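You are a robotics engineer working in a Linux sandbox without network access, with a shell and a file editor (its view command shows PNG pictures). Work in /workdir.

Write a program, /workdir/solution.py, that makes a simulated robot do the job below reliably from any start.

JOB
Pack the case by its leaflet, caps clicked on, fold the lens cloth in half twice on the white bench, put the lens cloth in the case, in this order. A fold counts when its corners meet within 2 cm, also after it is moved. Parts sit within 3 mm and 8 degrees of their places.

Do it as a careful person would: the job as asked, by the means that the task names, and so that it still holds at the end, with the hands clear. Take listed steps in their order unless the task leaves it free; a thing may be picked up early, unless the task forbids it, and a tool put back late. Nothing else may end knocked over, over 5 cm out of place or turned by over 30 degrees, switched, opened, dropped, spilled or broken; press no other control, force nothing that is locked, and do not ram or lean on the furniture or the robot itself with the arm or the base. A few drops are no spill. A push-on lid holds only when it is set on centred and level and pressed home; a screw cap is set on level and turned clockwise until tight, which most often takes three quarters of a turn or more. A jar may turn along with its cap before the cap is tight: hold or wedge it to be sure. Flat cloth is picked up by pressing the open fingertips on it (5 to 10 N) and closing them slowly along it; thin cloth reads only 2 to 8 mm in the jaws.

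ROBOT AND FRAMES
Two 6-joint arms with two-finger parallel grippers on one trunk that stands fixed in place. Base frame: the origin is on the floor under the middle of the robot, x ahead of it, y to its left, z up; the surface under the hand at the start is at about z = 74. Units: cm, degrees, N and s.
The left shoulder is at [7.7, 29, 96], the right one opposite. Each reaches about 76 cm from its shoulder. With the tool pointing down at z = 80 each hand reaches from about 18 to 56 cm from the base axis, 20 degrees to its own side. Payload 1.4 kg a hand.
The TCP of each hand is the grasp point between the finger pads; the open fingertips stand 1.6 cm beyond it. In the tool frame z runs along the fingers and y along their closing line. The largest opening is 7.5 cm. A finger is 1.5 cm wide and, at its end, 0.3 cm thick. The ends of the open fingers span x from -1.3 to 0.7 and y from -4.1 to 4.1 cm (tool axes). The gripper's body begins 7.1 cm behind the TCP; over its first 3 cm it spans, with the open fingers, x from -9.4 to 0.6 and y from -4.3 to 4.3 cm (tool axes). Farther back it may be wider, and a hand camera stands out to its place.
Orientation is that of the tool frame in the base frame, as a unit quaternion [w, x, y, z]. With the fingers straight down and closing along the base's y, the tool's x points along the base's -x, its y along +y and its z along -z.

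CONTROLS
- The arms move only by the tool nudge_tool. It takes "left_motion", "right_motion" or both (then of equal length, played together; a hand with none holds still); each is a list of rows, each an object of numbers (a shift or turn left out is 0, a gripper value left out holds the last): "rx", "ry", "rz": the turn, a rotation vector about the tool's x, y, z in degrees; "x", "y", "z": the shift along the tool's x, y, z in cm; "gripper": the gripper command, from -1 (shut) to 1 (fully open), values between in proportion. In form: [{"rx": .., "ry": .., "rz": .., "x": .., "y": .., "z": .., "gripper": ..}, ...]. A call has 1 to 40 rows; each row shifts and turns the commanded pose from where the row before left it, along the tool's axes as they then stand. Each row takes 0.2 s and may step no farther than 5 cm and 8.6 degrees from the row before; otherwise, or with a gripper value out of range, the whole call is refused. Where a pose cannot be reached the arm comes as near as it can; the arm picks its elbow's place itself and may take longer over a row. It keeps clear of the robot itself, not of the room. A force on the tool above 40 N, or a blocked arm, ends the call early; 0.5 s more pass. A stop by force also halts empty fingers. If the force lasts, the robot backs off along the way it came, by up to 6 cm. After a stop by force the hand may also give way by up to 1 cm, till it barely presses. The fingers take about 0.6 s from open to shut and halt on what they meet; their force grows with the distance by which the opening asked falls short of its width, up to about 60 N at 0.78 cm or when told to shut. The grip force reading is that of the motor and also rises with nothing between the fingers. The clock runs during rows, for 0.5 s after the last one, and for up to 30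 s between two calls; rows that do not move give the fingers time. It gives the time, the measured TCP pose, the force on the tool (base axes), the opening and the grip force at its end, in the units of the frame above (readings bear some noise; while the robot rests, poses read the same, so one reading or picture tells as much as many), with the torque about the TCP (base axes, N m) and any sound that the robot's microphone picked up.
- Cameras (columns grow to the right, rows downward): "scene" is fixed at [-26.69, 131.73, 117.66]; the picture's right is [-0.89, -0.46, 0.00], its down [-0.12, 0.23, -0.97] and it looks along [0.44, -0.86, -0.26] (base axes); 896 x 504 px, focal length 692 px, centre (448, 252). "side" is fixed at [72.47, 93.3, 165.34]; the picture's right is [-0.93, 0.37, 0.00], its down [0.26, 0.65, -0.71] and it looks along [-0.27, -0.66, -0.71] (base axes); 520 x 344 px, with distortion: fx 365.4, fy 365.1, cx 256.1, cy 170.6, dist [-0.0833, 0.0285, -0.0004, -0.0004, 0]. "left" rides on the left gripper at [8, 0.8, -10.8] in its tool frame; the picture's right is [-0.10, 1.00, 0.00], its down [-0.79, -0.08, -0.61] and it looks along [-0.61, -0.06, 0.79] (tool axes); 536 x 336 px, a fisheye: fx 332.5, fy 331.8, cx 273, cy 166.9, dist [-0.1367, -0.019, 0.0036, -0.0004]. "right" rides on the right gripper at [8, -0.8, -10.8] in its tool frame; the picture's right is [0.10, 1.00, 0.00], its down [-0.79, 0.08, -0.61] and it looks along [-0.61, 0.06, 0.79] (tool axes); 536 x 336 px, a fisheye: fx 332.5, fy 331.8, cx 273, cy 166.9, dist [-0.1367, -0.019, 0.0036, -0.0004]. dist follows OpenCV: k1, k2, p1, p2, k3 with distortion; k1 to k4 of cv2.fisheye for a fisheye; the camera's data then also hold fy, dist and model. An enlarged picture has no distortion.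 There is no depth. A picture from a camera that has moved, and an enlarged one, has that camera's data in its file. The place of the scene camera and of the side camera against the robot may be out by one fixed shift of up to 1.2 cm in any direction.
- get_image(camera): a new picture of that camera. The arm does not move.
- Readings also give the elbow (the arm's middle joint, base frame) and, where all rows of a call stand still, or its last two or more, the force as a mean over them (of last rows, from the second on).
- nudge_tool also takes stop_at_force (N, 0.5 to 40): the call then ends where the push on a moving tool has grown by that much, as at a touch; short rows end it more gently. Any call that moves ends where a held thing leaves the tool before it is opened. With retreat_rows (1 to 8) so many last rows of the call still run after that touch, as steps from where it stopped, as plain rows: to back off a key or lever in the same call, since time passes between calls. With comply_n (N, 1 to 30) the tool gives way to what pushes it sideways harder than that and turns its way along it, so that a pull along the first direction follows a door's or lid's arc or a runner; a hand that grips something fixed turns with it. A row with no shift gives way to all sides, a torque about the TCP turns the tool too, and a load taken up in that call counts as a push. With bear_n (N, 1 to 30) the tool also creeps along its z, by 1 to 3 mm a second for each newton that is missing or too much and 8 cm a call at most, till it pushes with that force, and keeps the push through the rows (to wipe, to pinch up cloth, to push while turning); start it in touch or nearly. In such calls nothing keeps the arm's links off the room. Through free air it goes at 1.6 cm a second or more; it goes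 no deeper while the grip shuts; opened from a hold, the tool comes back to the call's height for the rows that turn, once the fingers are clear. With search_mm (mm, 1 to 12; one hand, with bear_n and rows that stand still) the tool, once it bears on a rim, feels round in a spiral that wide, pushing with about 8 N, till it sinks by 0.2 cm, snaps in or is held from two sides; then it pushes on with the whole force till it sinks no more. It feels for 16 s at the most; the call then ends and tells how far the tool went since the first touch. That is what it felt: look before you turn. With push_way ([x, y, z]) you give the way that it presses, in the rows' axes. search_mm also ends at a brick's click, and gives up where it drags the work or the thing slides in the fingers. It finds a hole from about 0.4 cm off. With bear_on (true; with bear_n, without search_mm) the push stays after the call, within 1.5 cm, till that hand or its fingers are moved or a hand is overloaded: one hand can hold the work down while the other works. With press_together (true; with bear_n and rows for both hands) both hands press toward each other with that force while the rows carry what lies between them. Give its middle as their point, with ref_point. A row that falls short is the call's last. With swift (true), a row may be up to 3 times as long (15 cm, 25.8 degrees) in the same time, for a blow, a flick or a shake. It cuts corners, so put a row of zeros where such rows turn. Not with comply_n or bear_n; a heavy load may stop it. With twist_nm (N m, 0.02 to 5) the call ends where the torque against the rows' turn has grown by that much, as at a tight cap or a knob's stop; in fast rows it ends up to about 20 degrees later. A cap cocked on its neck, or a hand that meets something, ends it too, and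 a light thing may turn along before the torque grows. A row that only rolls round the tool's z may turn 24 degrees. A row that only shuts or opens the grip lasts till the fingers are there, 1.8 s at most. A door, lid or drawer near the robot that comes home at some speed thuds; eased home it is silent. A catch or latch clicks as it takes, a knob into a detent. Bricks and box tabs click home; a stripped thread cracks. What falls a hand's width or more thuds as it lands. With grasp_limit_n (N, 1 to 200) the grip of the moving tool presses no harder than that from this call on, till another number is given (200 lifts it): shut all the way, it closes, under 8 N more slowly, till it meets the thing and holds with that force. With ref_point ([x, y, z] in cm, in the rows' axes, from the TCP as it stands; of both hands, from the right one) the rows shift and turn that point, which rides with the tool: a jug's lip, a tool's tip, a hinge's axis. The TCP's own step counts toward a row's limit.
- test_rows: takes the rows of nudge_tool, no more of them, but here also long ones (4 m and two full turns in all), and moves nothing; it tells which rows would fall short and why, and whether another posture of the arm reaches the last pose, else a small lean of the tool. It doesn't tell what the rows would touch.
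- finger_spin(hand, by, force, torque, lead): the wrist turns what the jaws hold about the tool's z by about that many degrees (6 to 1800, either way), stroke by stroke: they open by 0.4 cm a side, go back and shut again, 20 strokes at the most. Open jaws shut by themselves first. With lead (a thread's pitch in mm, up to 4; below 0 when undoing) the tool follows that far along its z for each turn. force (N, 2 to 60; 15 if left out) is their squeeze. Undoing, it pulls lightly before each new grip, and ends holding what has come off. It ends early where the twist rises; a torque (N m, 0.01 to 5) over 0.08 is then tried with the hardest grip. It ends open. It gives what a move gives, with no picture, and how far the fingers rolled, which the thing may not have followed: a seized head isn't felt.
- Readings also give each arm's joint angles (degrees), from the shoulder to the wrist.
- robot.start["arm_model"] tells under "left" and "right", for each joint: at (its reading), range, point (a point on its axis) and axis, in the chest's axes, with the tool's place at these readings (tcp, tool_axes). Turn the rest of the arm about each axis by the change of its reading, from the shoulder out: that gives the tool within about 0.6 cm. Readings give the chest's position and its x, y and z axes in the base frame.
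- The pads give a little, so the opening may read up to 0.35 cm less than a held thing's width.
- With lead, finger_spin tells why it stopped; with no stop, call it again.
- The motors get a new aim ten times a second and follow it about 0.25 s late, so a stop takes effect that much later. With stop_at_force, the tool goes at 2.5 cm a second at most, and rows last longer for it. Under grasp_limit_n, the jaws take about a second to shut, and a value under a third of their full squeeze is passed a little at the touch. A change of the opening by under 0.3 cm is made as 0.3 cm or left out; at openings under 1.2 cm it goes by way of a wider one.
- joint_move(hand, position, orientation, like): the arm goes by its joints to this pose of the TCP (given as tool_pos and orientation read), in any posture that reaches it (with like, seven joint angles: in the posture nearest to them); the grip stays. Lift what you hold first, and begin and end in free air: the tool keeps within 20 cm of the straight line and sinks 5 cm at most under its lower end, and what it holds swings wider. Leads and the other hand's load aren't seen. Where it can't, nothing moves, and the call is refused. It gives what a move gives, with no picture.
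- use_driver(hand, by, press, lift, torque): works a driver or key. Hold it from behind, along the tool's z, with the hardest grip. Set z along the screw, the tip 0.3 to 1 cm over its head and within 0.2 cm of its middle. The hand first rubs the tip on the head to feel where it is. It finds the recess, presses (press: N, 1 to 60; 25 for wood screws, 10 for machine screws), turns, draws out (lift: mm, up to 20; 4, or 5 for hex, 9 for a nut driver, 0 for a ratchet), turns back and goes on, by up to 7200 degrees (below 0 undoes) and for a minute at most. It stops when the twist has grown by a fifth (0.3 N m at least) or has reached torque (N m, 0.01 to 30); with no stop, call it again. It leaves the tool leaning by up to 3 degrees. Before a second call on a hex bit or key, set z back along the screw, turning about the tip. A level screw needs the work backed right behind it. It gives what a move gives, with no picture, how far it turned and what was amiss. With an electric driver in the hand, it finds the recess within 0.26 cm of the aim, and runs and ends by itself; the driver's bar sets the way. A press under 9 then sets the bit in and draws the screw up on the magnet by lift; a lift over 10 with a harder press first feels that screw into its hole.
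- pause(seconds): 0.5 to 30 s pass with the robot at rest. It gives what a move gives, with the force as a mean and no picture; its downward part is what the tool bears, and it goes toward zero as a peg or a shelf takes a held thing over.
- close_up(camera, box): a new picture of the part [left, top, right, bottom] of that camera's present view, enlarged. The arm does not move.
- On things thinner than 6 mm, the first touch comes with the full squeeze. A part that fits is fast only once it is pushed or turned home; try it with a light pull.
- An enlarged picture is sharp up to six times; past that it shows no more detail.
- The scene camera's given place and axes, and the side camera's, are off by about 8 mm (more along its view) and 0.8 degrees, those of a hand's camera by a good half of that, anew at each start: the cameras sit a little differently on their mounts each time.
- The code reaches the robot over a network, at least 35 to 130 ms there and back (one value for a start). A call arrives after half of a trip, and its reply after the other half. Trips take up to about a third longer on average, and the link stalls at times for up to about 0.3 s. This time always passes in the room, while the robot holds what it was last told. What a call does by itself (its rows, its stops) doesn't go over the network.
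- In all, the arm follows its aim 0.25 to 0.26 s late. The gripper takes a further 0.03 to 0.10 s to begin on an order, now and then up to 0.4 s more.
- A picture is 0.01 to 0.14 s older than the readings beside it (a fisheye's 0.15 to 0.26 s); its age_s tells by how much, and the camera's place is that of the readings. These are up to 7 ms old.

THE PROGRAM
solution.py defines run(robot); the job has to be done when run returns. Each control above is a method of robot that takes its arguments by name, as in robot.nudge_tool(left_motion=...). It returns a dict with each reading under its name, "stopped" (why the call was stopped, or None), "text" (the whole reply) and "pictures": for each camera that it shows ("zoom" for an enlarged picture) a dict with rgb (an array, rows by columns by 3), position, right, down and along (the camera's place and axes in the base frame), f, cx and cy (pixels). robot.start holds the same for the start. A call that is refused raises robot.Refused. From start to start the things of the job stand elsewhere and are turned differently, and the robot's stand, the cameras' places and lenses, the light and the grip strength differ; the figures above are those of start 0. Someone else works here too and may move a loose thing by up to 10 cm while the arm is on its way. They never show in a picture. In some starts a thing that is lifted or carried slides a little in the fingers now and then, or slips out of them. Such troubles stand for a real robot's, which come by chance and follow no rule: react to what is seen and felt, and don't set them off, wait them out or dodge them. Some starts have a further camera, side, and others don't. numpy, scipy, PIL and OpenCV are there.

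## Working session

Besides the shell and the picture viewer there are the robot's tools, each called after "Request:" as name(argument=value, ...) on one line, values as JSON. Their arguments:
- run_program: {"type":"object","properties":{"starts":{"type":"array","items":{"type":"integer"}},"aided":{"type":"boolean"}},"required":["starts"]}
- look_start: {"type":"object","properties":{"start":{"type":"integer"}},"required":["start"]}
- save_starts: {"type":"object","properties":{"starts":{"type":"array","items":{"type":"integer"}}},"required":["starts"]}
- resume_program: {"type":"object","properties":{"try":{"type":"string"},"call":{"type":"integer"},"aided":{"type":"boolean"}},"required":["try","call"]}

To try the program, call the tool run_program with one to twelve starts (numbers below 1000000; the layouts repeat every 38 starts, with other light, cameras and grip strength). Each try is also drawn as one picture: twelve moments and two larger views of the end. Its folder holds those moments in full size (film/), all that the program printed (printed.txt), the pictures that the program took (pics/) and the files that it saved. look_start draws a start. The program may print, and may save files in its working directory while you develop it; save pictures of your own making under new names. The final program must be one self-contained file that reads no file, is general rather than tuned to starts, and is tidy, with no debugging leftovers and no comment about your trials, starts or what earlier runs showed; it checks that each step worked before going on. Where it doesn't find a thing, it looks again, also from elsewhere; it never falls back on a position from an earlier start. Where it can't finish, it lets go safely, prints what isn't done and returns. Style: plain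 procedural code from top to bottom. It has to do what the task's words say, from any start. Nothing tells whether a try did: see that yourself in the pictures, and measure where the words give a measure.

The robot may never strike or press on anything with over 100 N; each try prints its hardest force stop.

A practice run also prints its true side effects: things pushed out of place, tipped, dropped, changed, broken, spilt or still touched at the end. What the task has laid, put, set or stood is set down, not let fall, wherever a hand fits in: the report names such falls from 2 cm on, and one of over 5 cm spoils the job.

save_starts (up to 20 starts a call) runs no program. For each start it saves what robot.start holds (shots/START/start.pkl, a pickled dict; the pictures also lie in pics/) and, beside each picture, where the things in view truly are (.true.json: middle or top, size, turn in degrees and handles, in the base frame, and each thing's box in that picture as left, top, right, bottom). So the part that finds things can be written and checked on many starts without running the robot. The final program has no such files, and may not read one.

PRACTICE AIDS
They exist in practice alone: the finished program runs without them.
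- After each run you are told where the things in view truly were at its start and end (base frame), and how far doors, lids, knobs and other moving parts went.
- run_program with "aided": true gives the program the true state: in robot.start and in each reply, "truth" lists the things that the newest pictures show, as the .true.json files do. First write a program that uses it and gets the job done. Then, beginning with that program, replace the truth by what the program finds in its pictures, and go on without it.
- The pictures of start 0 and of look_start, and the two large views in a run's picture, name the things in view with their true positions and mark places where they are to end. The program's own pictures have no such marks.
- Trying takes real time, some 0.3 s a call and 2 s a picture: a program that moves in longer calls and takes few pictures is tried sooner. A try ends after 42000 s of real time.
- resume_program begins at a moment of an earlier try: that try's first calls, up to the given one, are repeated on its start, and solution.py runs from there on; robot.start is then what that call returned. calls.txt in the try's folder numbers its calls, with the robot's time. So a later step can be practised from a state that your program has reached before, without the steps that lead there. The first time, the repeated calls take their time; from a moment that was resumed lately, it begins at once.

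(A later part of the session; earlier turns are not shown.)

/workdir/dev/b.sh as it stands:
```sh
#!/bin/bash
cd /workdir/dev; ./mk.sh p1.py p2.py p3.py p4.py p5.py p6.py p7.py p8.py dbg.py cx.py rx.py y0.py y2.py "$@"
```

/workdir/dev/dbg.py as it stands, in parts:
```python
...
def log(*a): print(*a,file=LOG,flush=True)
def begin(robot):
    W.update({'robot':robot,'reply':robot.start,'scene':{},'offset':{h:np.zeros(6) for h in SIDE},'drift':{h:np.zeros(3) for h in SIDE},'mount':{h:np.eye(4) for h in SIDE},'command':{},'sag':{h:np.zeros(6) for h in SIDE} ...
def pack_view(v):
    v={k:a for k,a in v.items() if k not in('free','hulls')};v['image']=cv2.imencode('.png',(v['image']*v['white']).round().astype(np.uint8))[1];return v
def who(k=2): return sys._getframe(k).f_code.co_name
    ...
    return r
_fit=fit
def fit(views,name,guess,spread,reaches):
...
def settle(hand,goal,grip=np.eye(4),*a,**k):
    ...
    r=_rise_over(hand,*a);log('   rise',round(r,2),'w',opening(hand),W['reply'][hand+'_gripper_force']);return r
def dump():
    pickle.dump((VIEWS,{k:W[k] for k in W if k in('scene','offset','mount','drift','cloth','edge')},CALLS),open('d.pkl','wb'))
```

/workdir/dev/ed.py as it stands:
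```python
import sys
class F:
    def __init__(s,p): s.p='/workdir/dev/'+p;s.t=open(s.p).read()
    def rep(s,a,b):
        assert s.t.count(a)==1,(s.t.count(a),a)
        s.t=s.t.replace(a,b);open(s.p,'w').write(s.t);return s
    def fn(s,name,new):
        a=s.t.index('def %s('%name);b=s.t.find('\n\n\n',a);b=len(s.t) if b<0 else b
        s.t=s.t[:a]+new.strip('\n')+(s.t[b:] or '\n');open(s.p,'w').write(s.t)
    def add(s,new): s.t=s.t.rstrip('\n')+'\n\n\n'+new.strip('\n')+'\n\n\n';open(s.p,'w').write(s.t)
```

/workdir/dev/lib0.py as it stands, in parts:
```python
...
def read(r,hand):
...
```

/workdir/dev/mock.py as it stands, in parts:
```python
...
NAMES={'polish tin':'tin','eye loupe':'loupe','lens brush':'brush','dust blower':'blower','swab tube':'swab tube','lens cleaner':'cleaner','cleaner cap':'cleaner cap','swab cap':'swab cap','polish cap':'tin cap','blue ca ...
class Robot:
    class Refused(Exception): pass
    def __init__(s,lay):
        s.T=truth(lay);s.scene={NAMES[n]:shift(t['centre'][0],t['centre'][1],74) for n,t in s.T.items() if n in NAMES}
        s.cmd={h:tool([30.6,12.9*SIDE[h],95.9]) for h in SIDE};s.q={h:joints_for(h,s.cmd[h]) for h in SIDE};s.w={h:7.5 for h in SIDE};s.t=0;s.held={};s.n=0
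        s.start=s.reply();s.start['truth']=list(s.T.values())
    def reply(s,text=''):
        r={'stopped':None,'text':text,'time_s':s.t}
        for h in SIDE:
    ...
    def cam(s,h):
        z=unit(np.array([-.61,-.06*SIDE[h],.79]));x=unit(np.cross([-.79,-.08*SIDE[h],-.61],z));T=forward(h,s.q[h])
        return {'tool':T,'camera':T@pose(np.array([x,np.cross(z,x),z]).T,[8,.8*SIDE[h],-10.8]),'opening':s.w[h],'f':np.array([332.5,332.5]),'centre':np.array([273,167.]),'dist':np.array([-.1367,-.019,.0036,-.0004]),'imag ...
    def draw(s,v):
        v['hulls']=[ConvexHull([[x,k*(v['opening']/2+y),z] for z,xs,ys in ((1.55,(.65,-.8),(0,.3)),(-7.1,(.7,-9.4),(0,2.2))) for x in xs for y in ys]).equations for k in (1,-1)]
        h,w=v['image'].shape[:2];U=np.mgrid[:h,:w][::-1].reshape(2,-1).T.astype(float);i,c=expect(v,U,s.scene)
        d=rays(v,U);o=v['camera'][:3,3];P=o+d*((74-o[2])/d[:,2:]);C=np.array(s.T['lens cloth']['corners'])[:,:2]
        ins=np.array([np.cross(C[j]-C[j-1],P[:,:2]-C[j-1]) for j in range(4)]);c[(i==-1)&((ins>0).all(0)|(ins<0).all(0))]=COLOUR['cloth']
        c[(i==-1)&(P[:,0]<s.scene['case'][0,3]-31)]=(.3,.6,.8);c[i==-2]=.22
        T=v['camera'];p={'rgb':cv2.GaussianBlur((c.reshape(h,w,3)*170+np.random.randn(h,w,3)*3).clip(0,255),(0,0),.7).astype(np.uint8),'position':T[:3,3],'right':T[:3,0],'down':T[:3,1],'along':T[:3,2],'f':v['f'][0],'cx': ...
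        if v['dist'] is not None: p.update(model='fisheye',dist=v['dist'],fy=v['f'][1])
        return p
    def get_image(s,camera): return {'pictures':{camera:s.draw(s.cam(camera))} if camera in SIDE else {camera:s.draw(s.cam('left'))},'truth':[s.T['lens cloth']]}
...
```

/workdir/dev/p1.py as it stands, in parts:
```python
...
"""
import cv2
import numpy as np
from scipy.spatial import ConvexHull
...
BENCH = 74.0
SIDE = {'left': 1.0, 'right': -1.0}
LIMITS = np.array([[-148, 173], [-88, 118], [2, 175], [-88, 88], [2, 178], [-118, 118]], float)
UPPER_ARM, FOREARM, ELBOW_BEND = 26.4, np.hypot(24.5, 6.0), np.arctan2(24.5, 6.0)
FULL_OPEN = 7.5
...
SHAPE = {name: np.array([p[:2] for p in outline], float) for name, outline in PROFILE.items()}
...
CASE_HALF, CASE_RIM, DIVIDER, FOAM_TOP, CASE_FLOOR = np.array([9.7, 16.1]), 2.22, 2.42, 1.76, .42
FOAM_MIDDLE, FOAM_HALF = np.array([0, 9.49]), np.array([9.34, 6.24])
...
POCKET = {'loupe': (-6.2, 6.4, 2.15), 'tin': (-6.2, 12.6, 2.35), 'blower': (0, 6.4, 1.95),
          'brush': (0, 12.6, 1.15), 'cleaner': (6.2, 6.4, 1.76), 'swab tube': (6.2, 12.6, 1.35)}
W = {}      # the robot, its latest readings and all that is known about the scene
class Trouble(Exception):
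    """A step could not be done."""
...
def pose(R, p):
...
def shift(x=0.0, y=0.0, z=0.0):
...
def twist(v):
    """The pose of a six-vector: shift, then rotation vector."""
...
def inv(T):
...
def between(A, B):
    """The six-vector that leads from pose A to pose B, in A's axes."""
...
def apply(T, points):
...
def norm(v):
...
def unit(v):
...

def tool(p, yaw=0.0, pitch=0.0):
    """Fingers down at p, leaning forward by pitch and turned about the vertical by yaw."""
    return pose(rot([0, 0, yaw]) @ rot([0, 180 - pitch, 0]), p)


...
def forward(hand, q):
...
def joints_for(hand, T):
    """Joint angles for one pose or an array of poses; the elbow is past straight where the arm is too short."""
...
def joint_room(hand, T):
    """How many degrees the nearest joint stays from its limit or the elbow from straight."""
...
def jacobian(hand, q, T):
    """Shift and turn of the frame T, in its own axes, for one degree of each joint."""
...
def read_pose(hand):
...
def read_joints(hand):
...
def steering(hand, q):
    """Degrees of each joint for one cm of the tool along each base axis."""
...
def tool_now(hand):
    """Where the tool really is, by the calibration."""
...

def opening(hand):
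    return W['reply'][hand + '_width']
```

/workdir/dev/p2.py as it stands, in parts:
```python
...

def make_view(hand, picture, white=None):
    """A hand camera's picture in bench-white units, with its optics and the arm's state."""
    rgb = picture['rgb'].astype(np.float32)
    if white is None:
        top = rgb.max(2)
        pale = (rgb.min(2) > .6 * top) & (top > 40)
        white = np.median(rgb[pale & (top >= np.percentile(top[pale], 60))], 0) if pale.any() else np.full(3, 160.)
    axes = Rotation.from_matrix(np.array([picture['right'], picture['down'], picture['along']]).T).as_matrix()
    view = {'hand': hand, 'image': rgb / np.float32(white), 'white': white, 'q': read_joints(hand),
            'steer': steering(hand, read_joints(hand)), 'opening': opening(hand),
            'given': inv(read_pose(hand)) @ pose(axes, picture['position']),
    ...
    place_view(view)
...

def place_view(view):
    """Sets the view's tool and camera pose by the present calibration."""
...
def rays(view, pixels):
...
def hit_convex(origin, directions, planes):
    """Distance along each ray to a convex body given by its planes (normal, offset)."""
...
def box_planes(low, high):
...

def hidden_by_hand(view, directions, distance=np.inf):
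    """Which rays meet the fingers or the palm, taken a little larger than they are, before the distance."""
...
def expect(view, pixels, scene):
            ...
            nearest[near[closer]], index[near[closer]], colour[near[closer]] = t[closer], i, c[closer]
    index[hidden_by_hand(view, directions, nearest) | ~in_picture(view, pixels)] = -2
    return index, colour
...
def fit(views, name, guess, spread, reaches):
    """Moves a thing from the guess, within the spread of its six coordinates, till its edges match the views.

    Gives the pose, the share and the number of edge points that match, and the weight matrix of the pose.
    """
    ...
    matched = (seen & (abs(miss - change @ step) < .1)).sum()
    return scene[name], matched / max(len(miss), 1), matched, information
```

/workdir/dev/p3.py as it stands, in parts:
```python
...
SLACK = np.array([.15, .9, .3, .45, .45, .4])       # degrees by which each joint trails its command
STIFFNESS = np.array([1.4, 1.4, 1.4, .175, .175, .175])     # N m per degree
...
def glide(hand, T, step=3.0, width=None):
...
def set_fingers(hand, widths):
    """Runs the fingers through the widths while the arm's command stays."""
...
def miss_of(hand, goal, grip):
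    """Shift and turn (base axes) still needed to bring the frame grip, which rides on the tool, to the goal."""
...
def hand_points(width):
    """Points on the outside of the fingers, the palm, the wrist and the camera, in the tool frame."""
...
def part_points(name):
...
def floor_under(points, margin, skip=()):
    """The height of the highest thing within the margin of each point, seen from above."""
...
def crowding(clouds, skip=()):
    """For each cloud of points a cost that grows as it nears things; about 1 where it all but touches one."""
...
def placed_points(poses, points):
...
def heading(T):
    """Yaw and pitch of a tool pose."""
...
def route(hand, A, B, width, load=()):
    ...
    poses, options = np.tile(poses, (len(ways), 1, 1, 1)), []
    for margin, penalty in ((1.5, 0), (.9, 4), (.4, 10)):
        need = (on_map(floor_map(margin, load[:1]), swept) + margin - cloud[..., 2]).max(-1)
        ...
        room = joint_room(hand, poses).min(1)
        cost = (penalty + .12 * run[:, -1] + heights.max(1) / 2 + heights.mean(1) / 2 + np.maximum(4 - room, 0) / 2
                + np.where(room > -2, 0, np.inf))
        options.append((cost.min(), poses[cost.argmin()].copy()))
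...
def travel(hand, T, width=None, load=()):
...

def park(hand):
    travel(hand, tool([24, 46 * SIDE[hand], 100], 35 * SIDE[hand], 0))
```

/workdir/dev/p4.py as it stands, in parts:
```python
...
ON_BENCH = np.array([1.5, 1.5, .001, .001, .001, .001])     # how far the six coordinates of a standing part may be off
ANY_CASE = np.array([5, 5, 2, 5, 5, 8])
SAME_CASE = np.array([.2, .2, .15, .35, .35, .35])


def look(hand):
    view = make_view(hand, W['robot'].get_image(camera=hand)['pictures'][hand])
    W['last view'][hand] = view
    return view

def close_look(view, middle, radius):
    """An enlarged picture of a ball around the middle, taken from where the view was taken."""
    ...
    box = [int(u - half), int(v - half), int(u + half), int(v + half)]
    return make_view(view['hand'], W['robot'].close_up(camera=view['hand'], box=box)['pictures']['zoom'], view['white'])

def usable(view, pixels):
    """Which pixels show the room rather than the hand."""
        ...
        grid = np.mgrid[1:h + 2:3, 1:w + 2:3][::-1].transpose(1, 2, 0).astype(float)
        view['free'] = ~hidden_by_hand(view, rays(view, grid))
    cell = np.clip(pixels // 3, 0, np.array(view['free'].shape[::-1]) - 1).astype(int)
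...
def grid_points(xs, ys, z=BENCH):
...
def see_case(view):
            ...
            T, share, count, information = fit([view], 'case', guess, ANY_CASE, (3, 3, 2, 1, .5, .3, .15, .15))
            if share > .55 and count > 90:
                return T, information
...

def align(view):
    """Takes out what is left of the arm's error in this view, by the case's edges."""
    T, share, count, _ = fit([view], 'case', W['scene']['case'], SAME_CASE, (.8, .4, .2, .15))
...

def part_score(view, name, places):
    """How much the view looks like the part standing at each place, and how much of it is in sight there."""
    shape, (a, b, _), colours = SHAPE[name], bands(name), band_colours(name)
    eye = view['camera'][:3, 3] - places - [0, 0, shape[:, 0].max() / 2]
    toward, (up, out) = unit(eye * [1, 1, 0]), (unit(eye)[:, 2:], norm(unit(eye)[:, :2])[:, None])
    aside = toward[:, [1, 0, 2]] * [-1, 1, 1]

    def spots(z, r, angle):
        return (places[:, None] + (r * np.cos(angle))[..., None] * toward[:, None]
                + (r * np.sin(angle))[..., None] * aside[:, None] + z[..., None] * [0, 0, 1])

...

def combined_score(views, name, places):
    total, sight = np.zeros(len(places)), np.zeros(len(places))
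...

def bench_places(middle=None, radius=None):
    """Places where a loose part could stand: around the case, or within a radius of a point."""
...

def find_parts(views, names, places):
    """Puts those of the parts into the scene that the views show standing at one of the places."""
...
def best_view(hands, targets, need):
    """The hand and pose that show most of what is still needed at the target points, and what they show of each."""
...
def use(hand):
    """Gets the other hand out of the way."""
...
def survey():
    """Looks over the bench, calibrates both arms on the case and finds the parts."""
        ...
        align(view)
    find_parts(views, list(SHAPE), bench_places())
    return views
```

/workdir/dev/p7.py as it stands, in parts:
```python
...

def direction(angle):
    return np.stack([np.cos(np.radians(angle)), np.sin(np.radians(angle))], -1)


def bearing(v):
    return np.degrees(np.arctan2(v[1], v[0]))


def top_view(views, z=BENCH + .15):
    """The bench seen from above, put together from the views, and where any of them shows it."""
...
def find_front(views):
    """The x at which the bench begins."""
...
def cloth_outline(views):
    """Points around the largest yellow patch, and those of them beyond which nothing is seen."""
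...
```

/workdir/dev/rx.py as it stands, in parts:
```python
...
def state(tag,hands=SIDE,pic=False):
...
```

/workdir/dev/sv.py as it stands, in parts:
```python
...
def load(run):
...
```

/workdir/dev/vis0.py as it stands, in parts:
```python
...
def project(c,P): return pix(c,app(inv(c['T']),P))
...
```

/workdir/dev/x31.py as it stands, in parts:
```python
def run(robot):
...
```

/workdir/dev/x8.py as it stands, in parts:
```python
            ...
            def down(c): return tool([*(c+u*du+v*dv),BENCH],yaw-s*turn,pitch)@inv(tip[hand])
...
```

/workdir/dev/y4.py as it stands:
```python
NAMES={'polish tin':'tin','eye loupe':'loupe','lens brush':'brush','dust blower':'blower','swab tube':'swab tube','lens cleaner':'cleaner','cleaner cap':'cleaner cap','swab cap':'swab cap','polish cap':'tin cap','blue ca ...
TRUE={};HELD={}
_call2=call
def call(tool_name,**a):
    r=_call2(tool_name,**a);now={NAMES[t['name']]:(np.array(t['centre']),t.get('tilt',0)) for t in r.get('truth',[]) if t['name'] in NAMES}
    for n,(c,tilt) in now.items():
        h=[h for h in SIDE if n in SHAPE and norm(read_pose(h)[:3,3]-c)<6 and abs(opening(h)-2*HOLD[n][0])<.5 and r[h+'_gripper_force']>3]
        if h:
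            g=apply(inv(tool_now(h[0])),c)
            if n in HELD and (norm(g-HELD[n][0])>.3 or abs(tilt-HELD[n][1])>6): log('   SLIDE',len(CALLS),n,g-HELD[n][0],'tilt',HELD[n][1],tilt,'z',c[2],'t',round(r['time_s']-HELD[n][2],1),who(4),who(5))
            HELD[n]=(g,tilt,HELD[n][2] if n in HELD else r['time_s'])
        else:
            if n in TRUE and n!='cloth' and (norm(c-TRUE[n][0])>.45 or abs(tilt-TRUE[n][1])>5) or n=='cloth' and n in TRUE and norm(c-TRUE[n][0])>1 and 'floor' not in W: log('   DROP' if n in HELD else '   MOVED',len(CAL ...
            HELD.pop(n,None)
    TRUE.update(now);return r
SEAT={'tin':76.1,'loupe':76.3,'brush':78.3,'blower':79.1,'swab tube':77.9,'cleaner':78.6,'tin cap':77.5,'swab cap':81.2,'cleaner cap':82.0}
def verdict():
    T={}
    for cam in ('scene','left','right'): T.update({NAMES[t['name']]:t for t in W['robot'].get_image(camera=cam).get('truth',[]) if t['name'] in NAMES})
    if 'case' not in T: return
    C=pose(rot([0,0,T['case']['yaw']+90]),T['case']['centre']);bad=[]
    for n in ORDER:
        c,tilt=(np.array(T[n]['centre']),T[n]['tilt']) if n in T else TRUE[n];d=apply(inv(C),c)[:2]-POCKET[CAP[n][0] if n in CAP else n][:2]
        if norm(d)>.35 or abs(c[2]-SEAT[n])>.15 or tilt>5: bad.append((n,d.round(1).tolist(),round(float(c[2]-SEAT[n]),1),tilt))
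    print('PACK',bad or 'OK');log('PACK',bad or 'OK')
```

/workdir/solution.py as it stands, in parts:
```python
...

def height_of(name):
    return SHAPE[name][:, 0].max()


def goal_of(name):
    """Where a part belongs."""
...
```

```bash
cd /workdir/dev; mkdir -p old1; cp p?.py old1/; python3 - <<'EOF'
from ed import F
F('p1.py').rep("SIDE = {'left': 1.0, 'right': -1.0}\n","SIDE, OTHER = {'left': 1.0, 'right': -1.0}, {'left': 'right', 'right': 'left'}\n")
F('p1.py').rep("def tool(p,","""def direction(angle):
    return np.stack([np.cos(np.radians(angle)), np.sin(np.radians(angle))], -1)


def bearing(v):
    return np.degrees(np.arctan2(v[1], v[0]))


def tool(p,""")
F('p7.py').rep("""def direction(angle):
    return np.stack([np.cos(np.radians(angle)), np.sin(np.radians(angle))], -1)


def bearing(v):
    return np.degrees(np.arctan2(v[1], v[0]))


""","")
F('p2.py').fn('make_view','''
def make_view(hand, picture):
    """A hand camera's picture in bench-white units, with its optics and the arms' state."""
    rgb, fisheye = picture['rgb'].astype(np.float32), picture.get('model') == 'fisheye'
    top = rgb.max(2)
    pale = (rgb.min(2) > .6 * top) & (top > 40)
    if fisheye and pale.any():
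        W['whites'][hand].append(np.median(rgb[pale & (top >= np.percentile(top[pale], 60))], 0))
    white = np.median(W['whites'][hand] or [np.full(3, 160)], 0)
    axes = Rotation.from_matrix(np.array([picture['right'], picture['down'], picture['along']]).T).as_matrix()
    view = {'hand': hand, 'image': rgb / np.float32(white), 'white': white, 'q': read_joints(hand),
            'steer': steering(hand, read_joints(hand)), 'opening': opening(hand),
            'other hand': (tool_now(OTHER[hand]), opening(OTHER[hand])),
            'given': inv(read_pose(hand)) @ pose(axes, picture['position']),
            'f': np.array([picture['f'], picture.get('fy', picture['f'])]),
            'centre': np.array([picture['cx'], picture['cy']]), 'dist': picture['dist'] if fisheye else None}
    place_view(view)
    return view
''')
F('p2.py').fn('hidden_by_hand','''
@functools.lru_cache()
def hand_hulls(width):
    """The planes of the two fingers, the palm and the wrist, all taken a little larger than they are."""
    fingers = [ConvexHull([[x, s * (width / 2 + y), z] for z, xs, ys in ((1.8, (.9, -1), (-.1, .5)), (-7.3, (1, -9.6), (-.1, 2.9)))
                           for x in xs for y in ys]).equations for s in (1, -1)]
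    return fingers + [box_planes([-9.5, -7, -12], [1, 7, -6]), box_planes([-9, -4.5, -26], [10, 4.5, -10])]


def hidden_by_hands(view, directions, distance=np.inf, both=True):
    """Which rays meet the camera's own hand, or the other one, before the distance."""
    bodies = [(view['tool'], hand_hulls(view['opening'])[:3]), (view['other hand'][0], hand_hulls(view['other hand'][1]))]
    return np.min([hit_convex(apply(inv(T), view['camera'][:3, 3]), directions @ T[:3, :3], planes)
                   for T, hulls in bodies[:1 + both] for planes in hulls], 0) < distance
''')
F('p2.py').rep("index[hidden_by_hand(view","index[hidden_by_hands(view")
F('p4.py').rep("~hidden_by_hand(view, rays(view, grid))","~hidden_by_hands(view, rays(view, grid), both=False)")
F('p1.py').rep("import cv2\n","import functools\n\nimport cv2\n")
F('p4.py').rep("['pictures']['zoom'], view['white'])","['pictures']['zoom'])")
F('p4.py').fn('look','''
def look(hand):
    return make_view(hand, W['robot'].get_image(camera=hand)['pictures'][hand])
''')
F('p4.py').fn('align','''
def align(views, held=()):
    """Takes out what is left of the arm's error in views from one pose, by the case's edges; tells whether that worked.

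    What the hand holds moves along with it.
    """
    def correct(change):
        for view in views:
            view['tool'], view['camera'] = change @ view['tool'], change @ view['camera']
        for name in held:
            W['scene'][name] = change @ W['scene'][name]

    case, first = W['scene']['case'], views[0]['tool']
    for wide in ((1, .6), (3, 2, 1.2, .6)):
        for reaches in (wide, (.4, .2, .15)):
            T, share, count, _ = fit(views, 'case', case, SAME_CASE, reaches)
            correct(case @ inv(T))
        if share > .5 and count > 40:
            return True
        correct(first @ inv(views[0]['tool']))
    return False
''')
F('p4.py').rep("SAME_CASE = np.array([.2, .2, .15, .35, .35, .35])","SAME_CASE = np.array([.3, .3, .2, .4, .4, .4])").rep("        align(view)\n","        align([view])\n")
F('p3.py').fn('park','''
def park(hand):
    """Takes the hand out of the way, to where its camera overlooks the case."""
    place = np.array([26, 44 * SIDE[hand], 103])
    target = apply(W['scene'].get('case', shift(55, -20)), [-3, 6, 0])
    travel(hand, tool(place, bearing(target - place), 25), FULL_OPEN)
''')
F('p3.py').rep("""        cost = (penalty + .12 * run[:, -1] + heights.max(1) / 2 + heights.mean(1) / 2 + np.maximum(4 - room, 0) / 2
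                + np.where(room > -2, 0, np.inf))""","""        cost = (penalty + .12 * run[:, -1] + heights.max(1) / 2 + heights.mean(1) / 2 + np.maximum(4 - room, 0) / 2
                + np.where(room > min(0, *joint_room(hand, np.array([A, B]))) - 4, 0, np.inf))""").rep("((1.5, 0), (.9, 4), (.4, 10))","((2.2, 0), (1.5, 2), (.9, 6), (.4, 12))")
F('dbg.py').rep("'last view':{}","'whites':{h:[] for h in SIDE}")
F('mock.py').rep("'opening':s.w[h],","'opening':s.w[h],'other hand':(forward(OTHER[h],s.q[OTHER[h]]),s.w[OTHER[h]]),").rep("""        v['hulls']=[ConvexHull([[x,k*(v['opening']/2+y),z] for z,xs,ys in ((1.55,(.65,-.8),(0,.3)),(-7.1,(.7,-9.4),(0,2.2))) for x in xs for y in ys]).equations for k in (1,-1)]
""","").rep("class Robot:","M['hand_hulls']=lambda w:[ConvexHull([[x,k*(w/2+y),z] for z,xs,ys in ((1.55,(.65,-.8),(0,.3)),(-7.1,(.7,-9.4),(0,2.2))) for x in xs for y in ys]).equations for k in (1,-1)]\nclass Robot:")
EOF
grep -n "last view" p?.py
```

```text
(no output)
```

```bash
cd /workdir/dev; python3 - <<'EOF'
from ed import F
F('p4.py').rep("""def part_score(view, name, places):
    \"\"\"How much the view looks like the part standing at each place, and how much of it is in sight there.\"\"\"""","""def part_score(view, name, places, axis):
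    \"\"\"How much the view looks like the part with its foot at each place, and how much of it is in sight there.\"\"\"""").rep("""    eye = view['camera'][:3, 3] - places - [0, 0, shape[:, 0].max() / 2]
    toward, (up, out) = unit(eye * [1, 1, 0]), (unit(eye)[:, 2:], norm(unit(eye)[:, :2])[:, None])
    aside = toward[:, [1, 0, 2]] * [-1, 1, 1]
""","""    eye = view['camera'][:3, 3] - places - axis * height_of(name) / 2
    up, aside = unit(eye) @ axis[:, None], unit(np.cross(axis, eye))
    out, toward = np.sqrt(abs(1 - up * up)), np.cross(aside, axis)
""").rep("z[..., None] * [0, 0, 1])","z[..., None] * axis)")
F('p4.py').fn('combined_score','''
def combined_score(views, name, places, axis=np.array([0, 0, 1])):
    total, sight = np.zeros(len(places)), np.zeros(len(places))
    for view in views:
        near = usable(view, project(view, places + 1.5 * axis)) & (norm(places - view['camera'][:3, 3]) < 55)
        if near.any():
            score, share = part_score(view, name, places[near], axis)
            total[near] += score * share
            sight[near] += share
    return total / (sight + .1)
''')
F('p4.py').fn('bench_places','''
def ground_places(step=.4):
    """Points of the bench and of the case on which a loose part could rest."""
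    places = grid_points(np.arange(-32, 16, step), np.arange(-41, 55, step), 0)
    inside = (abs(places[:, :2]) < CASE_HALF).all(1)
    places[inside, 2] = np.where(places[inside, 1] < FOAM_MIDDLE[1] - FOAM_HALF[1], CASE_FLOOR, FOAM_TOP)
    places = apply(W['scene']['case'], places)
    return places[places[:, 0] > 15]


def vacant(places, radius):
    """Which of the places have no known part within the radius."""
    return np.all([norm(places[:, :2] - T[:2, 3]) > SHAPE[name][0, 1] + radius - .3
                   for name, T in W['scene'].items() if name in SHAPE] + [np.ones(len(places))], 0)
''')
F('p4.py').fn('find_parts','''
def find_parts(views):
    """Puts the parts into the scene that the views show standing on the bench, the plainest first."""
    places = ground_places()
    places = places[floor_under(places, 1) == BENCH]
    scores = {name: combined_score(views, name, places) for name in SHAPE}
    while scores:
        scores = {name: score * vacant(places, SHAPE[name][0, 1]) for name, score in scores.items()}
        name = max(scores, key=lambda n: scores[n].max())
        score = scores.pop(name)
        if score.max() > .3:
            W['scene'][name] = fit(views, name, shift(*places[score.argmax()]), ON_BENCH, (.5, .3, .15))[0]


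def see_part(views, name, guesses, spread, least=.5):
    """The part's pose near the first guess that fits well, or else near the best; None if none fits."""
    found = None
    for guess in guesses:
        T, share, count, _ = fit(views, name, guess, spread, (.8, .5, .3, .15, .1))
        if share > least and count > 20:
            found, least = T, share
        if least > .75:
            break
    return found


def search_part(views, name, places):
    """The pose of a part that the views show standing or lying at one of the places, or None."""
    radius, half = SHAPE[name][:, 1].max(), height_of(name) / 2
    places = places[vacant(places, SHAPE[name][0, 1])]
    score = combined_score(views, name, places)
    if score.max() > .3:
        found = see_part(views, name, [shift(*places[score.argmax()])], ON_BENCH + [0, 0, .2, 0, 0, 0], .6)
        if found is not None:
            return found
    options = []
    for R in Rotation.from_euler('ZY', [(yaw, 90) for yaw in range(0, 360, 15)], degrees=True).as_matrix():
        feet = places[::3] + [0, 0, radius] - half * R[:, 2]
        score = combined_score(views, name, feet, R[:, 2])
        options.append((score.max(), pose(R, feet[score.argmax()])))
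    options.sort(key=lambda option: -option[0])
    return see_part(views, name, [T for score, T in options[:4] if score > .25], [.3, .6, .6, 10, 5, .001], .6)
''')
F('p4.py').rep("    find_parts(views, list(SHAPE), bench_places())\n","    find_parts(views)\n")
F('p1.py').rep("def opening(hand):","def height_of(name):\n    return SHAPE[name][:, 0].max()\n\n\ndef opening(hand):")
EOF
cat > p5.py <<'EOF'
# ---------------------------------------------------------------- planning the packing

ORDER = ('loupe', 'tin', 'blower', 'brush', 'cleaner', 'swab tube', 'tin cap', 'swab cap', 'cleaner cap')
# For each cap: the part it closes, the height of its seat on that part and the height of the neck's top.
CAP = {'tin cap': ('tin', 2.37, 3.2), 'swab cap': ('swab tube', 5.92, 6.86), 'cleaner cap': ('cleaner', 6.04, 7.04)}
# For each part: the radius where it is held, heights of the fingertips over its foot, and the squeeze (N).
HOLD = {'loupe': (1.8, (2.0,), 35), 'tin': (2.3, (1.5,), 35), 'blower': (2.25, (2.3, 3.0), 14),
        'brush': (1.1, (2.2, 3.0), 30), 'cleaner': (1.68, (2.6, 3.9), 30), 'swab tube': (1.28, (2.8, 4.1), 22),
        'tin cap': (2.4, (.2,), 22), 'swab cap': (1.39, (.25,), 22), 'cleaner cap': (1.44, (.5, 1.1), 22)}
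PITCHES = (-42, -34, -10, 0, 10, 20, 28, 35, 41, 46, 50, 54, 58)
TURNS = np.array([twist([0, 0, 0, 0, 0, yaw]) for yaw in range(-180, 180, 10)])
EYE = np.array([8, 0, -10.8])       # the hand's camera in the tool frame


def goal_of(name):
    """Where a part belongs."""
    if name in CAP:
        return goal_of(CAP[name][0]) @ shift(z=CAP[name][1])
    return W['scene']['case'] @ shift(*POCKET[name][:2], CASE_FLOOR)


def hold_of(name, tip, pitch):
    """The tool's pose in the frame of a part that it holds with its fingertips at this height."""
    s, c = np.sin(np.radians(pitch)), np.cos(np.radians(pitch))
    return tool([-(.9 if name in CAP or name == 'tin' else .5) * s, 0, tip + 1.6 * c + .75 * abs(s)], 0, pitch)


def hold_costs(hand, name, hold, frames, spare):
    """For each pose of the part, the least cost at which the hand holds it so, and the index of the turn for that."""
    poses = np.array(frames)[:, None] @ TURNS @ hold
    room = np.minimum(joint_room(hand, poses), joint_room(hand, shift(z=4) @ poses) + 2)
    cost = np.where((room > 0) & (poses[..., 2, 2] < -.45),
                    1.2 * np.exp(-room / 6) + .001 * abs(joints_for(hand, poses)[..., 5]), np.inf)
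    fine = np.isfinite(cost)
    if fine.any():
        body = np.vstack([hand_points(2 * HOLD[name][0] + spare), [(11.5, y, -21) for y in (-3.5, 0, 3.5)]])
        sight = placed_points(poses[fine], np.outer(np.linspace(.25, 1, 7), EYE - [0, 0, 4]))
        cost[fine] += (crowding(placed_points(poses[fine], body), [name])
                       + .6 * (floor_under(sight, 0, [name]) > sight[..., 2]).any(1))
    return cost.min(1), cost.argmin(1)


def free_stands(name):
    """Poses in which the part could stand on the bench for a while."""
    places = apply(W['scene']['case'], grid_points(np.arange(-26, 7, 4), np.arange(-30, 27, 4), 0))
    return [shift(*p) for p in places[(floor_under(places, 5.5, [name]) == BENCH) & (places[:, 0] > W['front'] + 4)]
            if not len(W['cloth']) or cv2.pointPolygonTest(np.float32(W['cloth']), tuple(p[:2]), True) < -4]


def plan_move(name):
    """The hand, its hold, and the part's pose at both ends of the move: to its place, or to a stand on the way there."""
    holds = [(hand, hold_of(name, tip, pitch), .05 * (hand != W['active']) + (pitch - 12) ** 2 / 5000 + tip / 20)
             for hand in SIDE for tip in HOLD[name][1] for pitch in PITCHES]
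    start, goal, extra = W['scene'][name], goal_of(name), np.array([h[2] for h in holds])

    def costs(frames, spare):
        return map(np.array, zip(*(hold_costs(hand, name, hold, frames, spare) for hand, hold, _ in holds)))

    (leave, leave_turn), (arrive, arrive_turn) = costs([start], 1.6), costs([goal], .7)
    i = (leave[:, 0] + arrive[:, 0] + extra).argmin()
    cost, end = leave[i, 0] + arrive[i, 0], goal @ TURNS[arrive_turn[i, 0]]
    stands = free_stands(name) if cost > leave.min() + arrive.min() + .6 else []
    if stands:
        pause, pause_turn = costs(stands, 1.6)
        first, second = pause + leave + extra[:, None], pause + arrive + extra[:, None]
        k = (first.min(0) + second.min(0)).argmin()
        j, last = first[:, k].argmin(), second[:, k].argmin()
        by_stand = max(leave[j, 0], pause[j, k]) + max(arrive[last, 0], pause[last, k]) + .3
        if by_stand < cost:
            i, cost, end = j, by_stand, stands[k] @ TURNS[pause_turn[j, k]]
    if cost > 12:
        raise Trouble('no hand can bring the %s to its place' % name)
    return *holds[i][:2], start @ TURNS[leave_turn[i, 0]], end


def plan_stand(hand, name):
    """The best pose in which to stand the part on the bench as it is held now."""
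    stands = free_stands(name)
    if not stands:
        raise Trouble('there is no room to set the %s down' % name)
    cost, turn = hold_costs(hand, name, inv(W['grip']), stands, 1.6)
    k = (cost + norm(np.array(stands)[:, :3, 3] - tool_now(hand)[:3, 3]) / 50).argmin()
    return stands[k] @ TURNS[turn[k]]


EOF
cat > p6.py <<'EOF'
# ---------------------------------------------------------------- packing

IN_FINGERS = np.array([.6, .25, .6, 2, 6, .001])
IN_CASE = np.array([.3, .3, .3, 6, 6, .001])


def look_at(hand, name, around=3):
    """A picture and a close look at a part."""
    view, half = look(hand), height_of(name) / 2
    return [view, close_look(view, apply(W['scene'][name], [0, 0, half - .5]), half + around)]


def watch(hand, name, held=()):
    """Views of a part from the hand and, if the case shows how they go together, one from the parked hand."""
    views = look_at(hand, name)
    if align(views, held):
        far = look_at(OTHER[hand], name, 8)
        for view in far:
            view['other hand'] = views[0]['tool'], opening(hand)
        if align(far):
            return views + far[1:]
    return views


def find_again(name):
    """Seeks a part that is not where it was thought to be: first near there, then all over the bench."""
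    places, views = ground_places(), []
    regions = [places[norm(places - W['lost'][name]) < 15]] if name in W['lost'] else []
    for region, looks in zip(regions + [places], (3, 6) if regions else (7,)):
        targets = region[::1 + len(region) // 150] + [0, 0, 2]
        need = np.ones(len(targets))
        for k in range(looks):
            hand, T, worth = best_view(SIDE, targets, need)
            use(hand)
            travel(hand, T, FULL_OPEN)
            views.append(look(hand))
            align(views[-1:])
            need = need * (1 - .8 * worth)
            found = search_part(views[-3:], name, region) if k else None
            if found is not None:
                W['scene'][name] = found
                return
    raise Trouble('the %s is not to be found' % name)


def lose(name):
    if name in W['scene']:
        W['lost'][name] = np.r_[W['scene'].pop(name)[:2, 3], BENCH]


def holds(hand, name):
    return W['squeeze'][hand] < 200 and -1.5 < opening(hand) - 2 * HOLD[name][0] < .8 and opening(hand) > .5


def pick(hand, name, hold):
    """Takes a part with the hold and lifts it a little; tells whether it was there and came along."""
    width, planned = 2 * HOLD[name][0] + 2, W['scene'][name]
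    above = planned @ hold @ shift(z=-np.clip((height_of(name) + 2.8 - hold[2, 3]) / -hold[2, 2], 5, 9))
    cloud = apply(above, hand_points(width))
    travel(hand, shift(z=np.clip((floor_under(cloud, 1.2) + 1.2 - cloud[:, 2]).max(), 0, 8)) @ above, width)
    for rise, spread in ((1.0, .8), (0, .3)):
        spread = [spread, spread, .2, .001, .001, .001] if planned[2, 2] > .9999 else [spread] * 3 + [4, 4, .001]
        seen = see_part(look_at(hand, name), name, [W['scene'][name]], spread)
        if seen is None or norm(seen[:3, 3] - planned[:3, 3]) > 2:
            return False
        W['scene'][name], T = seen, shift(z=rise) @ seen @ hold
        if rise:
            travel(hand, T)
        else:
            glide(hand, T, .5)
        settle(hand, T, within=(.3, .3, .3, 3, 3, 5) if rise else (.12, .12, .12, 1.2, 1.2, 5))
    note(('down', hand, name))
    W['grip'] = inv(tool_now(hand)) @ seen
    W['grip'][1, 3] = 0
    W['squeeze'][hand] = HOLD[name][2]
    set_fingers(hand, [0, 0])
    if holds(hand, name):
        glide(hand, shift(z=2) @ tool_now(hand), .5)
    note(('up', hand, name))
    return holds(hand, name)


def see_held(hand, name, goal):
    """Finds how the part lies in the fingers. Gives its goal, moved by the arm's present error."""
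    if not holds(hand, name):
        raise Trouble('the %s slipped from the fingers' % name)
    W['scene'][name] = tool_now(hand) @ W['grip']
    views = watch(hand, name, [name])
    pads = views[0]['tool'] @ shift(z=1)
    guesses = [pads @ twist([0, 0, 0, 0, swing, 0]) @ inv(pads) @ W['scene'][name] @ shift(z=-slip)
               for swing in (0, 20, -20, 40, -40) for slip in (0, 1)]
    seen = see_part(views, name, guesses, IN_FINGERS / (1 if len(views) > 2 else 4))
    if seen is None:
        raise Trouble('the %s is not seen in the fingers' % name)
    W['scene'][name], W['grip'] = seen, inv(views[0]['tool']) @ seen
    if name in CAP and goal[2, 3] > BENCH:
        base = see_part(views, CAP[name][0], [goal_of(CAP[name][0])], [.06, .06, .03, 1.5, 1.5, .001])
        goal = goal if base is None else pose(goal[:3, :3], apply(base, [0, 0, CAP[name][1]]))
    note(('held', name, seen, goal, len(views)))
    return tool_now(hand) @ inv(views[0]['tool']) @ goal


def carry(hand, name, goal):
    """Brings the held part to a pose in free air."""
    travel(hand, goal @ inv(W['grip']), load=(name, apply(W['grip'], part_points(name))))


def hover(hand, goal, rise, within):
    """Brings the held part over the goal: first up or across, then down."""
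    miss = miss_of(hand, shift(z=rise) @ goal, W['grip'])
    if norm(miss[:2]) > .3 and abs(miss[2]) > .3:
        corner = shift(*-miss[:2], rise) if miss[2] > 0 else shift(z=rise - miss[2])
        settle(hand, corner @ goal, W['grip'], (.25, .25, .3, 4, 4, 8), 4)
    if miss[2] < -.8:
        glide(hand, shift(z=rise + .2) @ goal @ inv(W['grip']), .5)
    settle(hand, shift(z=rise) @ goal, W['grip'], (within, within, .2, 1.5, 1.5, 6))


def press(hand, grip, force):
    """Pushes the frame grip straight down with the force: each joint leads by its share of the load."""
    now = tool_now(hand)
    lever = np.degrees(jacobian(hand, joints_for(hand, now), shift(*(now @ grip)[:3, 3]))[2]) / 100
    lead = -force * lever / STIFFNESS
    start, end = joints_for(hand, W['command'][hand]), read_joints(hand) + W['sag'][hand] + lead + SLACK * np.tanh(lead)
    return send({hand: [start + (end - start) * k for k in (.34, .67, 1, 1)]})


def insert(hand, name, place):
    """Sets the held part into its pocket or onto its neck, and sees that it has gone in straight."""
    entry = CAP[name][2] - CAP[name][1] if name in CAP else FOAM_TOP - CASE_FLOOR
    over = height_of(CAP[name][0]) - CAP[name][1] if name in CAP else entry
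    first = W['grip']
    carry(hand, name, shift(z=over + 2) @ place)
    goal = see_held(hand, name, place)
    hover(hand, goal, over + .7, .2)
    for aside in ((0, 0), (0, 0), (-.15, 0), (.15, 0), (0, .15), (0, -.15)):
        for k in range(4):
            slid = between(inv(first), inv(W['grip']))
            if norm(slid[:3]) > 1.8 or norm(slid[3:]) > 15:
                raise Trouble('the %s has slid in the fingers' % name)
            hover(hand, goal @ shift(*aside), entry + .4, .07)
            goal = see_held(hand, name, place)
            miss = miss_of(hand, goal @ shift(*aside), W['grip'])
            if norm(miss[:2]) < .1 + .02 * k and norm(miss[3:5]) < 3:
                break
        glide(hand, shift(z=-.3) @ goal @ shift(*aside) @ inv(W['grip']), .3)
        goal = see_held(hand, name, place)
        miss = miss_of(hand, goal, W['grip'])
        note(('in', name, miss))
        if -miss[2] < entry - .45 and norm(miss[:2]) < .35 and norm(miss[3:5]) < 6:
            return
        glide(hand, shift(z=entry + .7 + miss[2]) @ tool_now(hand), .5)
        goal = see_held(hand, name, place)
    raise Trouble('the %s does not go in' % name)


def click_on(hand, name):
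    """Presses a held cap harder and harder till it snaps on."""
    W['squeeze'][hand] = 35
    set_fingers(hand, [0])
    for force in range(4, 33, 4):
        if 'snap' in W['heard'] or not press(hand, W['grip'], force):
            break
    note(('clicked', name, force, W['heard']))
    if 'snap' in W['heard']:
        W['clicked'].add(name)


def set_down(hand, name, place):
    """Stands the held part on the bench."""
    carry(hand, name, shift(z=2) @ place)
    try:
        place = see_held(hand, name, place)
    except Trouble:
        if not holds(hand, name):
            raise
    hover(hand, place, .7, .5)
    glide(hand, shift(z=-.6) @ place @ inv(W['grip']), .3)
    W['scene'][name] = shift(*(tool_now(hand) @ W['grip'])[:2, 3], BENCH)


def let_go(hand, name):
    """Eases the arm, opens the fingers as far as there is room and lifts them off the part."""
    press(hand, np.eye(4), 0)
    T, widths = tool_now(hand), 2 * HOLD[name][0] + np.array([.9, 1.4, 2])
    costs = np.array([crowding(apply(T, hand_points(width)), [name]) for width in widths])
    set_fingers(hand, [widths[costs <= costs[0] + .1].max()] * 2)
    W['squeeze'][hand] = 200
    glide(hand, T @ shift(z=-np.clip((W['scene'][name][2, 3] + height_of(name) + 2.5 - T[2, 3]) / -T[2, 2], 5, 8)), 1)


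def seated(name):
    if name not in W['scene'] or name in CAP and name not in W['clicked']:
        return False
    off = between(goal_of(name), W['scene'][name])
    return norm(off[:2]) < .4 and abs(off[2]) < .25 and norm(off[3:5]) < 6.5


def review(hand, name):
    """Looks whether the part just put in, and those before it, sit in their places."""
    W['scene'][name] = goal_of(name)
    views = watch(hand, name)
    for other in ORDER:
        if other == name or seated(other) or other in W['clicked'] and other not in W['scene']:
            goal = goal_of(other)
            _, share, count, _ = fit(views, other, goal, IN_CASE / 6, (.15, .1))
            note(('review', other, share, count))
            W['scene'][other] = goal
            if other == name or share < .6 and count > 60 * share:
                guesses = [goal @ twist([0, 0, rise, *tilt * direction(way), 0])
                           for rise, tilt in ((.7, 20), (1, 45)) for way in range(0, 360, 60)]
                seen = see_part(views, other, [goal, goal @ shift(z=1.3)] + guesses, IN_CASE)
                note(('seat', other, seen))
                if seen is None:
                    lose(other)
                else:
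                    W['scene'][other] = seen


def move_part(name):
    """Takes a part to its place or nearer to it. If that goes amiss, it is stood on the bench or sought anew."""
    for cap in W['clicked']:
        if CAP[cap][0] == name:
            W['scene'].pop(cap, None)
    hand, hold, W['scene'][name], end = plan_move(name)
    use(hand)
    W['heard'], there = '', True
    try:
        there = pick(hand, name, hold)
        if there and end[2, 3] > BENCH:
            insert(hand, name, end)
            if name in CAP:
                click_on(hand, name)
        elif there:
            set_down(hand, name, end)
    except Trouble:
        note(('trouble',))
        there = holds(hand, name)
        if there:
            end = plan_stand(hand, name)
            set_down(hand, name, end)
        elif W['squeeze'][hand] < 200:
            W['scene'][name] = tool_now(hand) @ W['grip']
    let_go(hand, name)
    if not there:
        lose(name)
    elif end[2, 3] > BENCH:
        review(hand, name)


def pack_case():
    """Puts the parts in and the caps on, in the leaflet's order, till all are seen in their places."""
    tries = dict.fromkeys(ORDER, 0)
    while not all(map(seated, ORDER)):
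        name = next(name for name in ORDER if not seated(name))
        tries[name] += 1
        if tries[name] > 10:
            raise Trouble('the %s does not get into its place' % name)
        if name in W['scene']:
            move_part(name)
        else:
            find_again(name)


EOF
python3 - <<'EOF'
import re
t=open('dbg.py').read()
a=t.index('_fit=fit');b=t.index('def dump')
t=t[:a]+t[b:]
t=t.replace("'active':None}","'active':None,'lost':{},'clicked':set(),'cloth':[],'front':20}").replace("'cloth','edge')","'cloth','front','whites','clicked','lost','sag')")
open('dbg.py','w').write(t)
t=open('y4.py').read()
a=t.index('_call2=call');b=t.index('SEAT=')
t=t[:a]+'''_call2=call
def call(tool_name,**a):
    r=_call2(tool_name,**a);now={NAMES[t['name']]:(np.array(t['centre']),t.get('tilt',0)) for t in r.get('truth',[]) if t['name'] in NAMES}
    CALLS[-1].update(true=now,sag=dict(W['sag']))
    for n,(c,tilt) in now.items():
        if n in TRUE and not(n==HELD.get('n') and min(W['squeeze'].values())<200) and (n!='cloth' and (norm(c-TRUE[n][0])>.45 or abs(tilt-TRUE[n][1])>5) or n=='cloth' and norm(c-TRUE[n][0])>1 and 'floor' not in W): log('  MOVED',len(CALLS),n,TRUE[n][0],c,tilt,who(4),who(5))
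    TRUE.update(now);return r
_send=send
def send(*a,**k):
    ok=_send(*a,**k);CALLS[-1]['command']=dict(W['command']);CALLS[-1]['by']=who(2)+' '+who(3);return ok
_fit=fit;SH={}
def fit(views,name,guess,spread,reaches):
    r=_fit(views,name,guess,spread,reaches)
    if who()=='see_part':
        SH[name]=SH.get(name,[])+[round(r[1],2)]
        if who(3)=='pick': log(f'  fit v{views[0].get("id")} {r[1]:.2f} {r[2]}',between(guess,r[0])[:3])
    return r
_plan_move=plan_move
def plan_move(name):
    r=_plan_move(name);HELD['n']=name;log(len(CALLS),W['reply']['time_s'],'PLAN',name,r[0],'pitch',heading(r[1])[1].round(),'z',r[1][2,3].round(1),heading(r[2]@r[1]).round(),heading(r[3]@r[1]).round(),'' if r[3][2,3]>74 else r[3][:2,3]);return r
def err(name,T):
    return (apply(T,[0,0,height_of(name)/2])-W['scene']['case'][:3,3]-(TRUE[name][0]-TRUE['case'][0]+[0,0,1.2])) if name in TRUE and 'case' in TRUE else np.zeros(3)
def tiltof(T): return round(np.degrees(np.arccos(min(T[2,2],1))))
_note0=note
def note(tag):
    k=tag[0]
    if k=='held':
        _,name,seen,goal,n=tag;log(f'  held c{len(CALLS)} v{len(VIEWS)-1} n{n}',*SH.pop(name,[])[:4],between(goal,seen)[:3],between(goal,seen)[3:5].round(),'err',err(name,seen),'tilt',TRUE.get(name,[0,0])[1],'grip',between(inv(HELD['g']),inv(W['grip']))[[0,2,4]].round(1))
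    elif k in('down','up'):
        _,hand,name=tag;G=W['scene'][name]
        if k=='up': W['scene'][name]=tool_now(hand)@W['grip'];HELD['g']=W['grip']
        r=fit(look_at(hand,name),name,W['scene'][name],[.3,.3,.2,.001,.001,.001],(.8,.5,.3,.15,.1));log(' ',k,round(r[1],2),between(W['scene'][name],r[0])[:3],opening(hand));W['scene'][name]=G;SH.pop(name,0)
    elif k=='in': log('  IN',tag[2][2].round(2))
    elif k=='clicked': log(' ',*tag)
    elif k=='review':
        if tag[2]<.7: log('  review',tag[1],round(tag[2],2),tag[3])
    elif k=='seat': log(f'  seat v{len(VIEWS)-1}',tag[1],*SH.pop(tag[1],[])[-14:],*((between(goal_of(tag[1]),tag[2])[:5],'err',err(tag[1],tag[2]),TRUE.get(tag[1],[0,0])[1]) if tag[2] is not None else ['LOST']))
    elif k=='trouble': log('  TROUBLE',traceback.format_exc().split('\\n')[-2])
    else: _note0(tag)
'''+t[b:]
open('y4.py','w').write(t)
EOF
cat > x31.py <<'EOF'
def run(robot):
    begin(robot)
    try:
        views=survey();W['front']=find_front(views);W['cloth']=cloth_outline(views)[0]
        pack_case()
    except Exception: log(traceback.format_exc());print('FAILED',traceback.format_exc()[-100:])
    verdict();dump()
EOF
./b.sh y4.py x31.py && timeout 570 python3 mock.py 23; cut -c1-150 /tmp/mock/log.txt | head -24; tail -5 /tmp/mock/log.txt | cut -c1-150
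```

```text
MOCK 23 done 129 calls 239 s sim 151 s real
34 45.8000000000001 PLAN loupe right pitch 20.0 z 3.8 [10. 20.] [40. 20.] 
  fit v15 0.95 567 [0. 0. 0.]
  fit v17 0.98 592 [ 0.01 -0.   -0.01]
  down 0.98 [-0. -0.  0.] 5.6
  up 0.98 [-0.  0.  0.] 4.1000000000000005
  held c53 v26 n3 0.98 [-0.05 -0.    3.21] [0. 0.] err [0. 0. 0.] tilt 0 grip [-0.  0.  0.]
  held c59 v30 n3 0.98 [-0.06  0.    1.62] [0. 0.] err [0. 0. 0.] tilt 0 grip [ 0. -0. -0.]
  held c64 v34 n3 0.99 [-0.04 -0.   -0.  ] [-0.  0.] err [0. 0. 0.] tilt 0 grip [ 0.  0. -0.]
  IN 0.0
  seat v38 loupe 0.91 [ 0.04  0.01 -0.01  0.04  0.02] err [0. 0. 0.] 0
71 67.8000000000003 PLAN tin right pitch 20.0 z 3.3 [-20.  20.] [50. 20.] 
  fit v39 0.98 543 [-0.03 -0.03 -0.01]
  fit v41 0.99 565 [ 0. -0. -0.]
  down 0.99 [ 0.  0. -0.] 6.6
  up 0.99 [ 0. -0. -0.] 4.5
  held c89 v50 n3 0.97 [-0.05 -0.06  3.24] [-0.  0.] err [0. 0. 0.] tilt 0 grip [ 0. -0. -0.]
  held c95 v54 n3 0.97 [-0.03  0.01  1.64] [0. 0.] err [0. 0. 0.] tilt 0 grip [0. 0. 0.]
  held c100 v58 n3 0.95 [-0.04  0.01  0.  ] [-0.  0.] err [0. 0. 0.] tilt 0 grip [-0.  0. -0.]
  IN -0.0
  seat v62 tin 0.89 [ 0.02  0.01 -0.   -0.   -0.05] err [0. 0. 0.] 0
107 90.60000000000045 PLAN blower right pitch 28.0 z 4.8 [20. 28.] [20. 28.] 
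  fit v63 0.93 496 [-0.01  0.02  0.  ]
  fit v65 0.97 502 [ 0.01 -0.   -0.01]
  down 0.98 [-0.  0. -0.] 6.5
   ! 351 None heard: snap
  clicked cleaner cap 4 heard: snapheard: snap
   ! 352 None heard: snap
  review loupe 0.0 0
  seat v226 cleaner cap 1.0 [ 0.05  0.05 -0.04  0.06 -0.27] err [0. 0. 0.] 0
```

```bash
cd /workdir/dev; python3 - <<'EOF'
from ed import F
F('dbg.py').rep("cv2.imencode('.png',(v['image']*v['white']).round().astype(np.uint8))","cv2.imencode('.jpg',(v['image']*v['white']).round().astype(np.uint8),[cv2.IMWRITE_JPEG_QUALITY,96,cv2.IMWRITE_JPEG_SAMPLING_FACTOR,cv2.IMWRITE_JPEG_SAMPLING_FACTOR_444])")
F('p2.py').rep("return scene[name], matched / max(len(miss), 1), matched, information","return scene[name], matched / max(len(miss), 1), len(miss), information").rep("Gives the pose, the share and the number of edge points that match, and","Gives the pose, the share of the edge points in sight that match, their number, and")
F('p4.py').rep("share > .55 and count > 90","share > .55 and share * count > 90").rep("share > .5 and count > 40","share > .5 and count > 60").rep("share > least and count > 20","share > least and count > 30")
F('p6.py').rep("count > 60 * share","count > 60")
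EOF
./b.sh y4.py x31.py; python3 -c "
import cv2,numpy as np;print(len(cv2.imencode('.jpg',np.zeros((9,9,3),np.uint8),[cv2.IMWRITE_JPEG_QUALITY,96,cv2.IMWRITE_JPEG_SAMPLING_FACTOR,cv2.IMWRITE_JPEG_SAMPLING_FACTOR_444])[1]))"
```

```text
636
```

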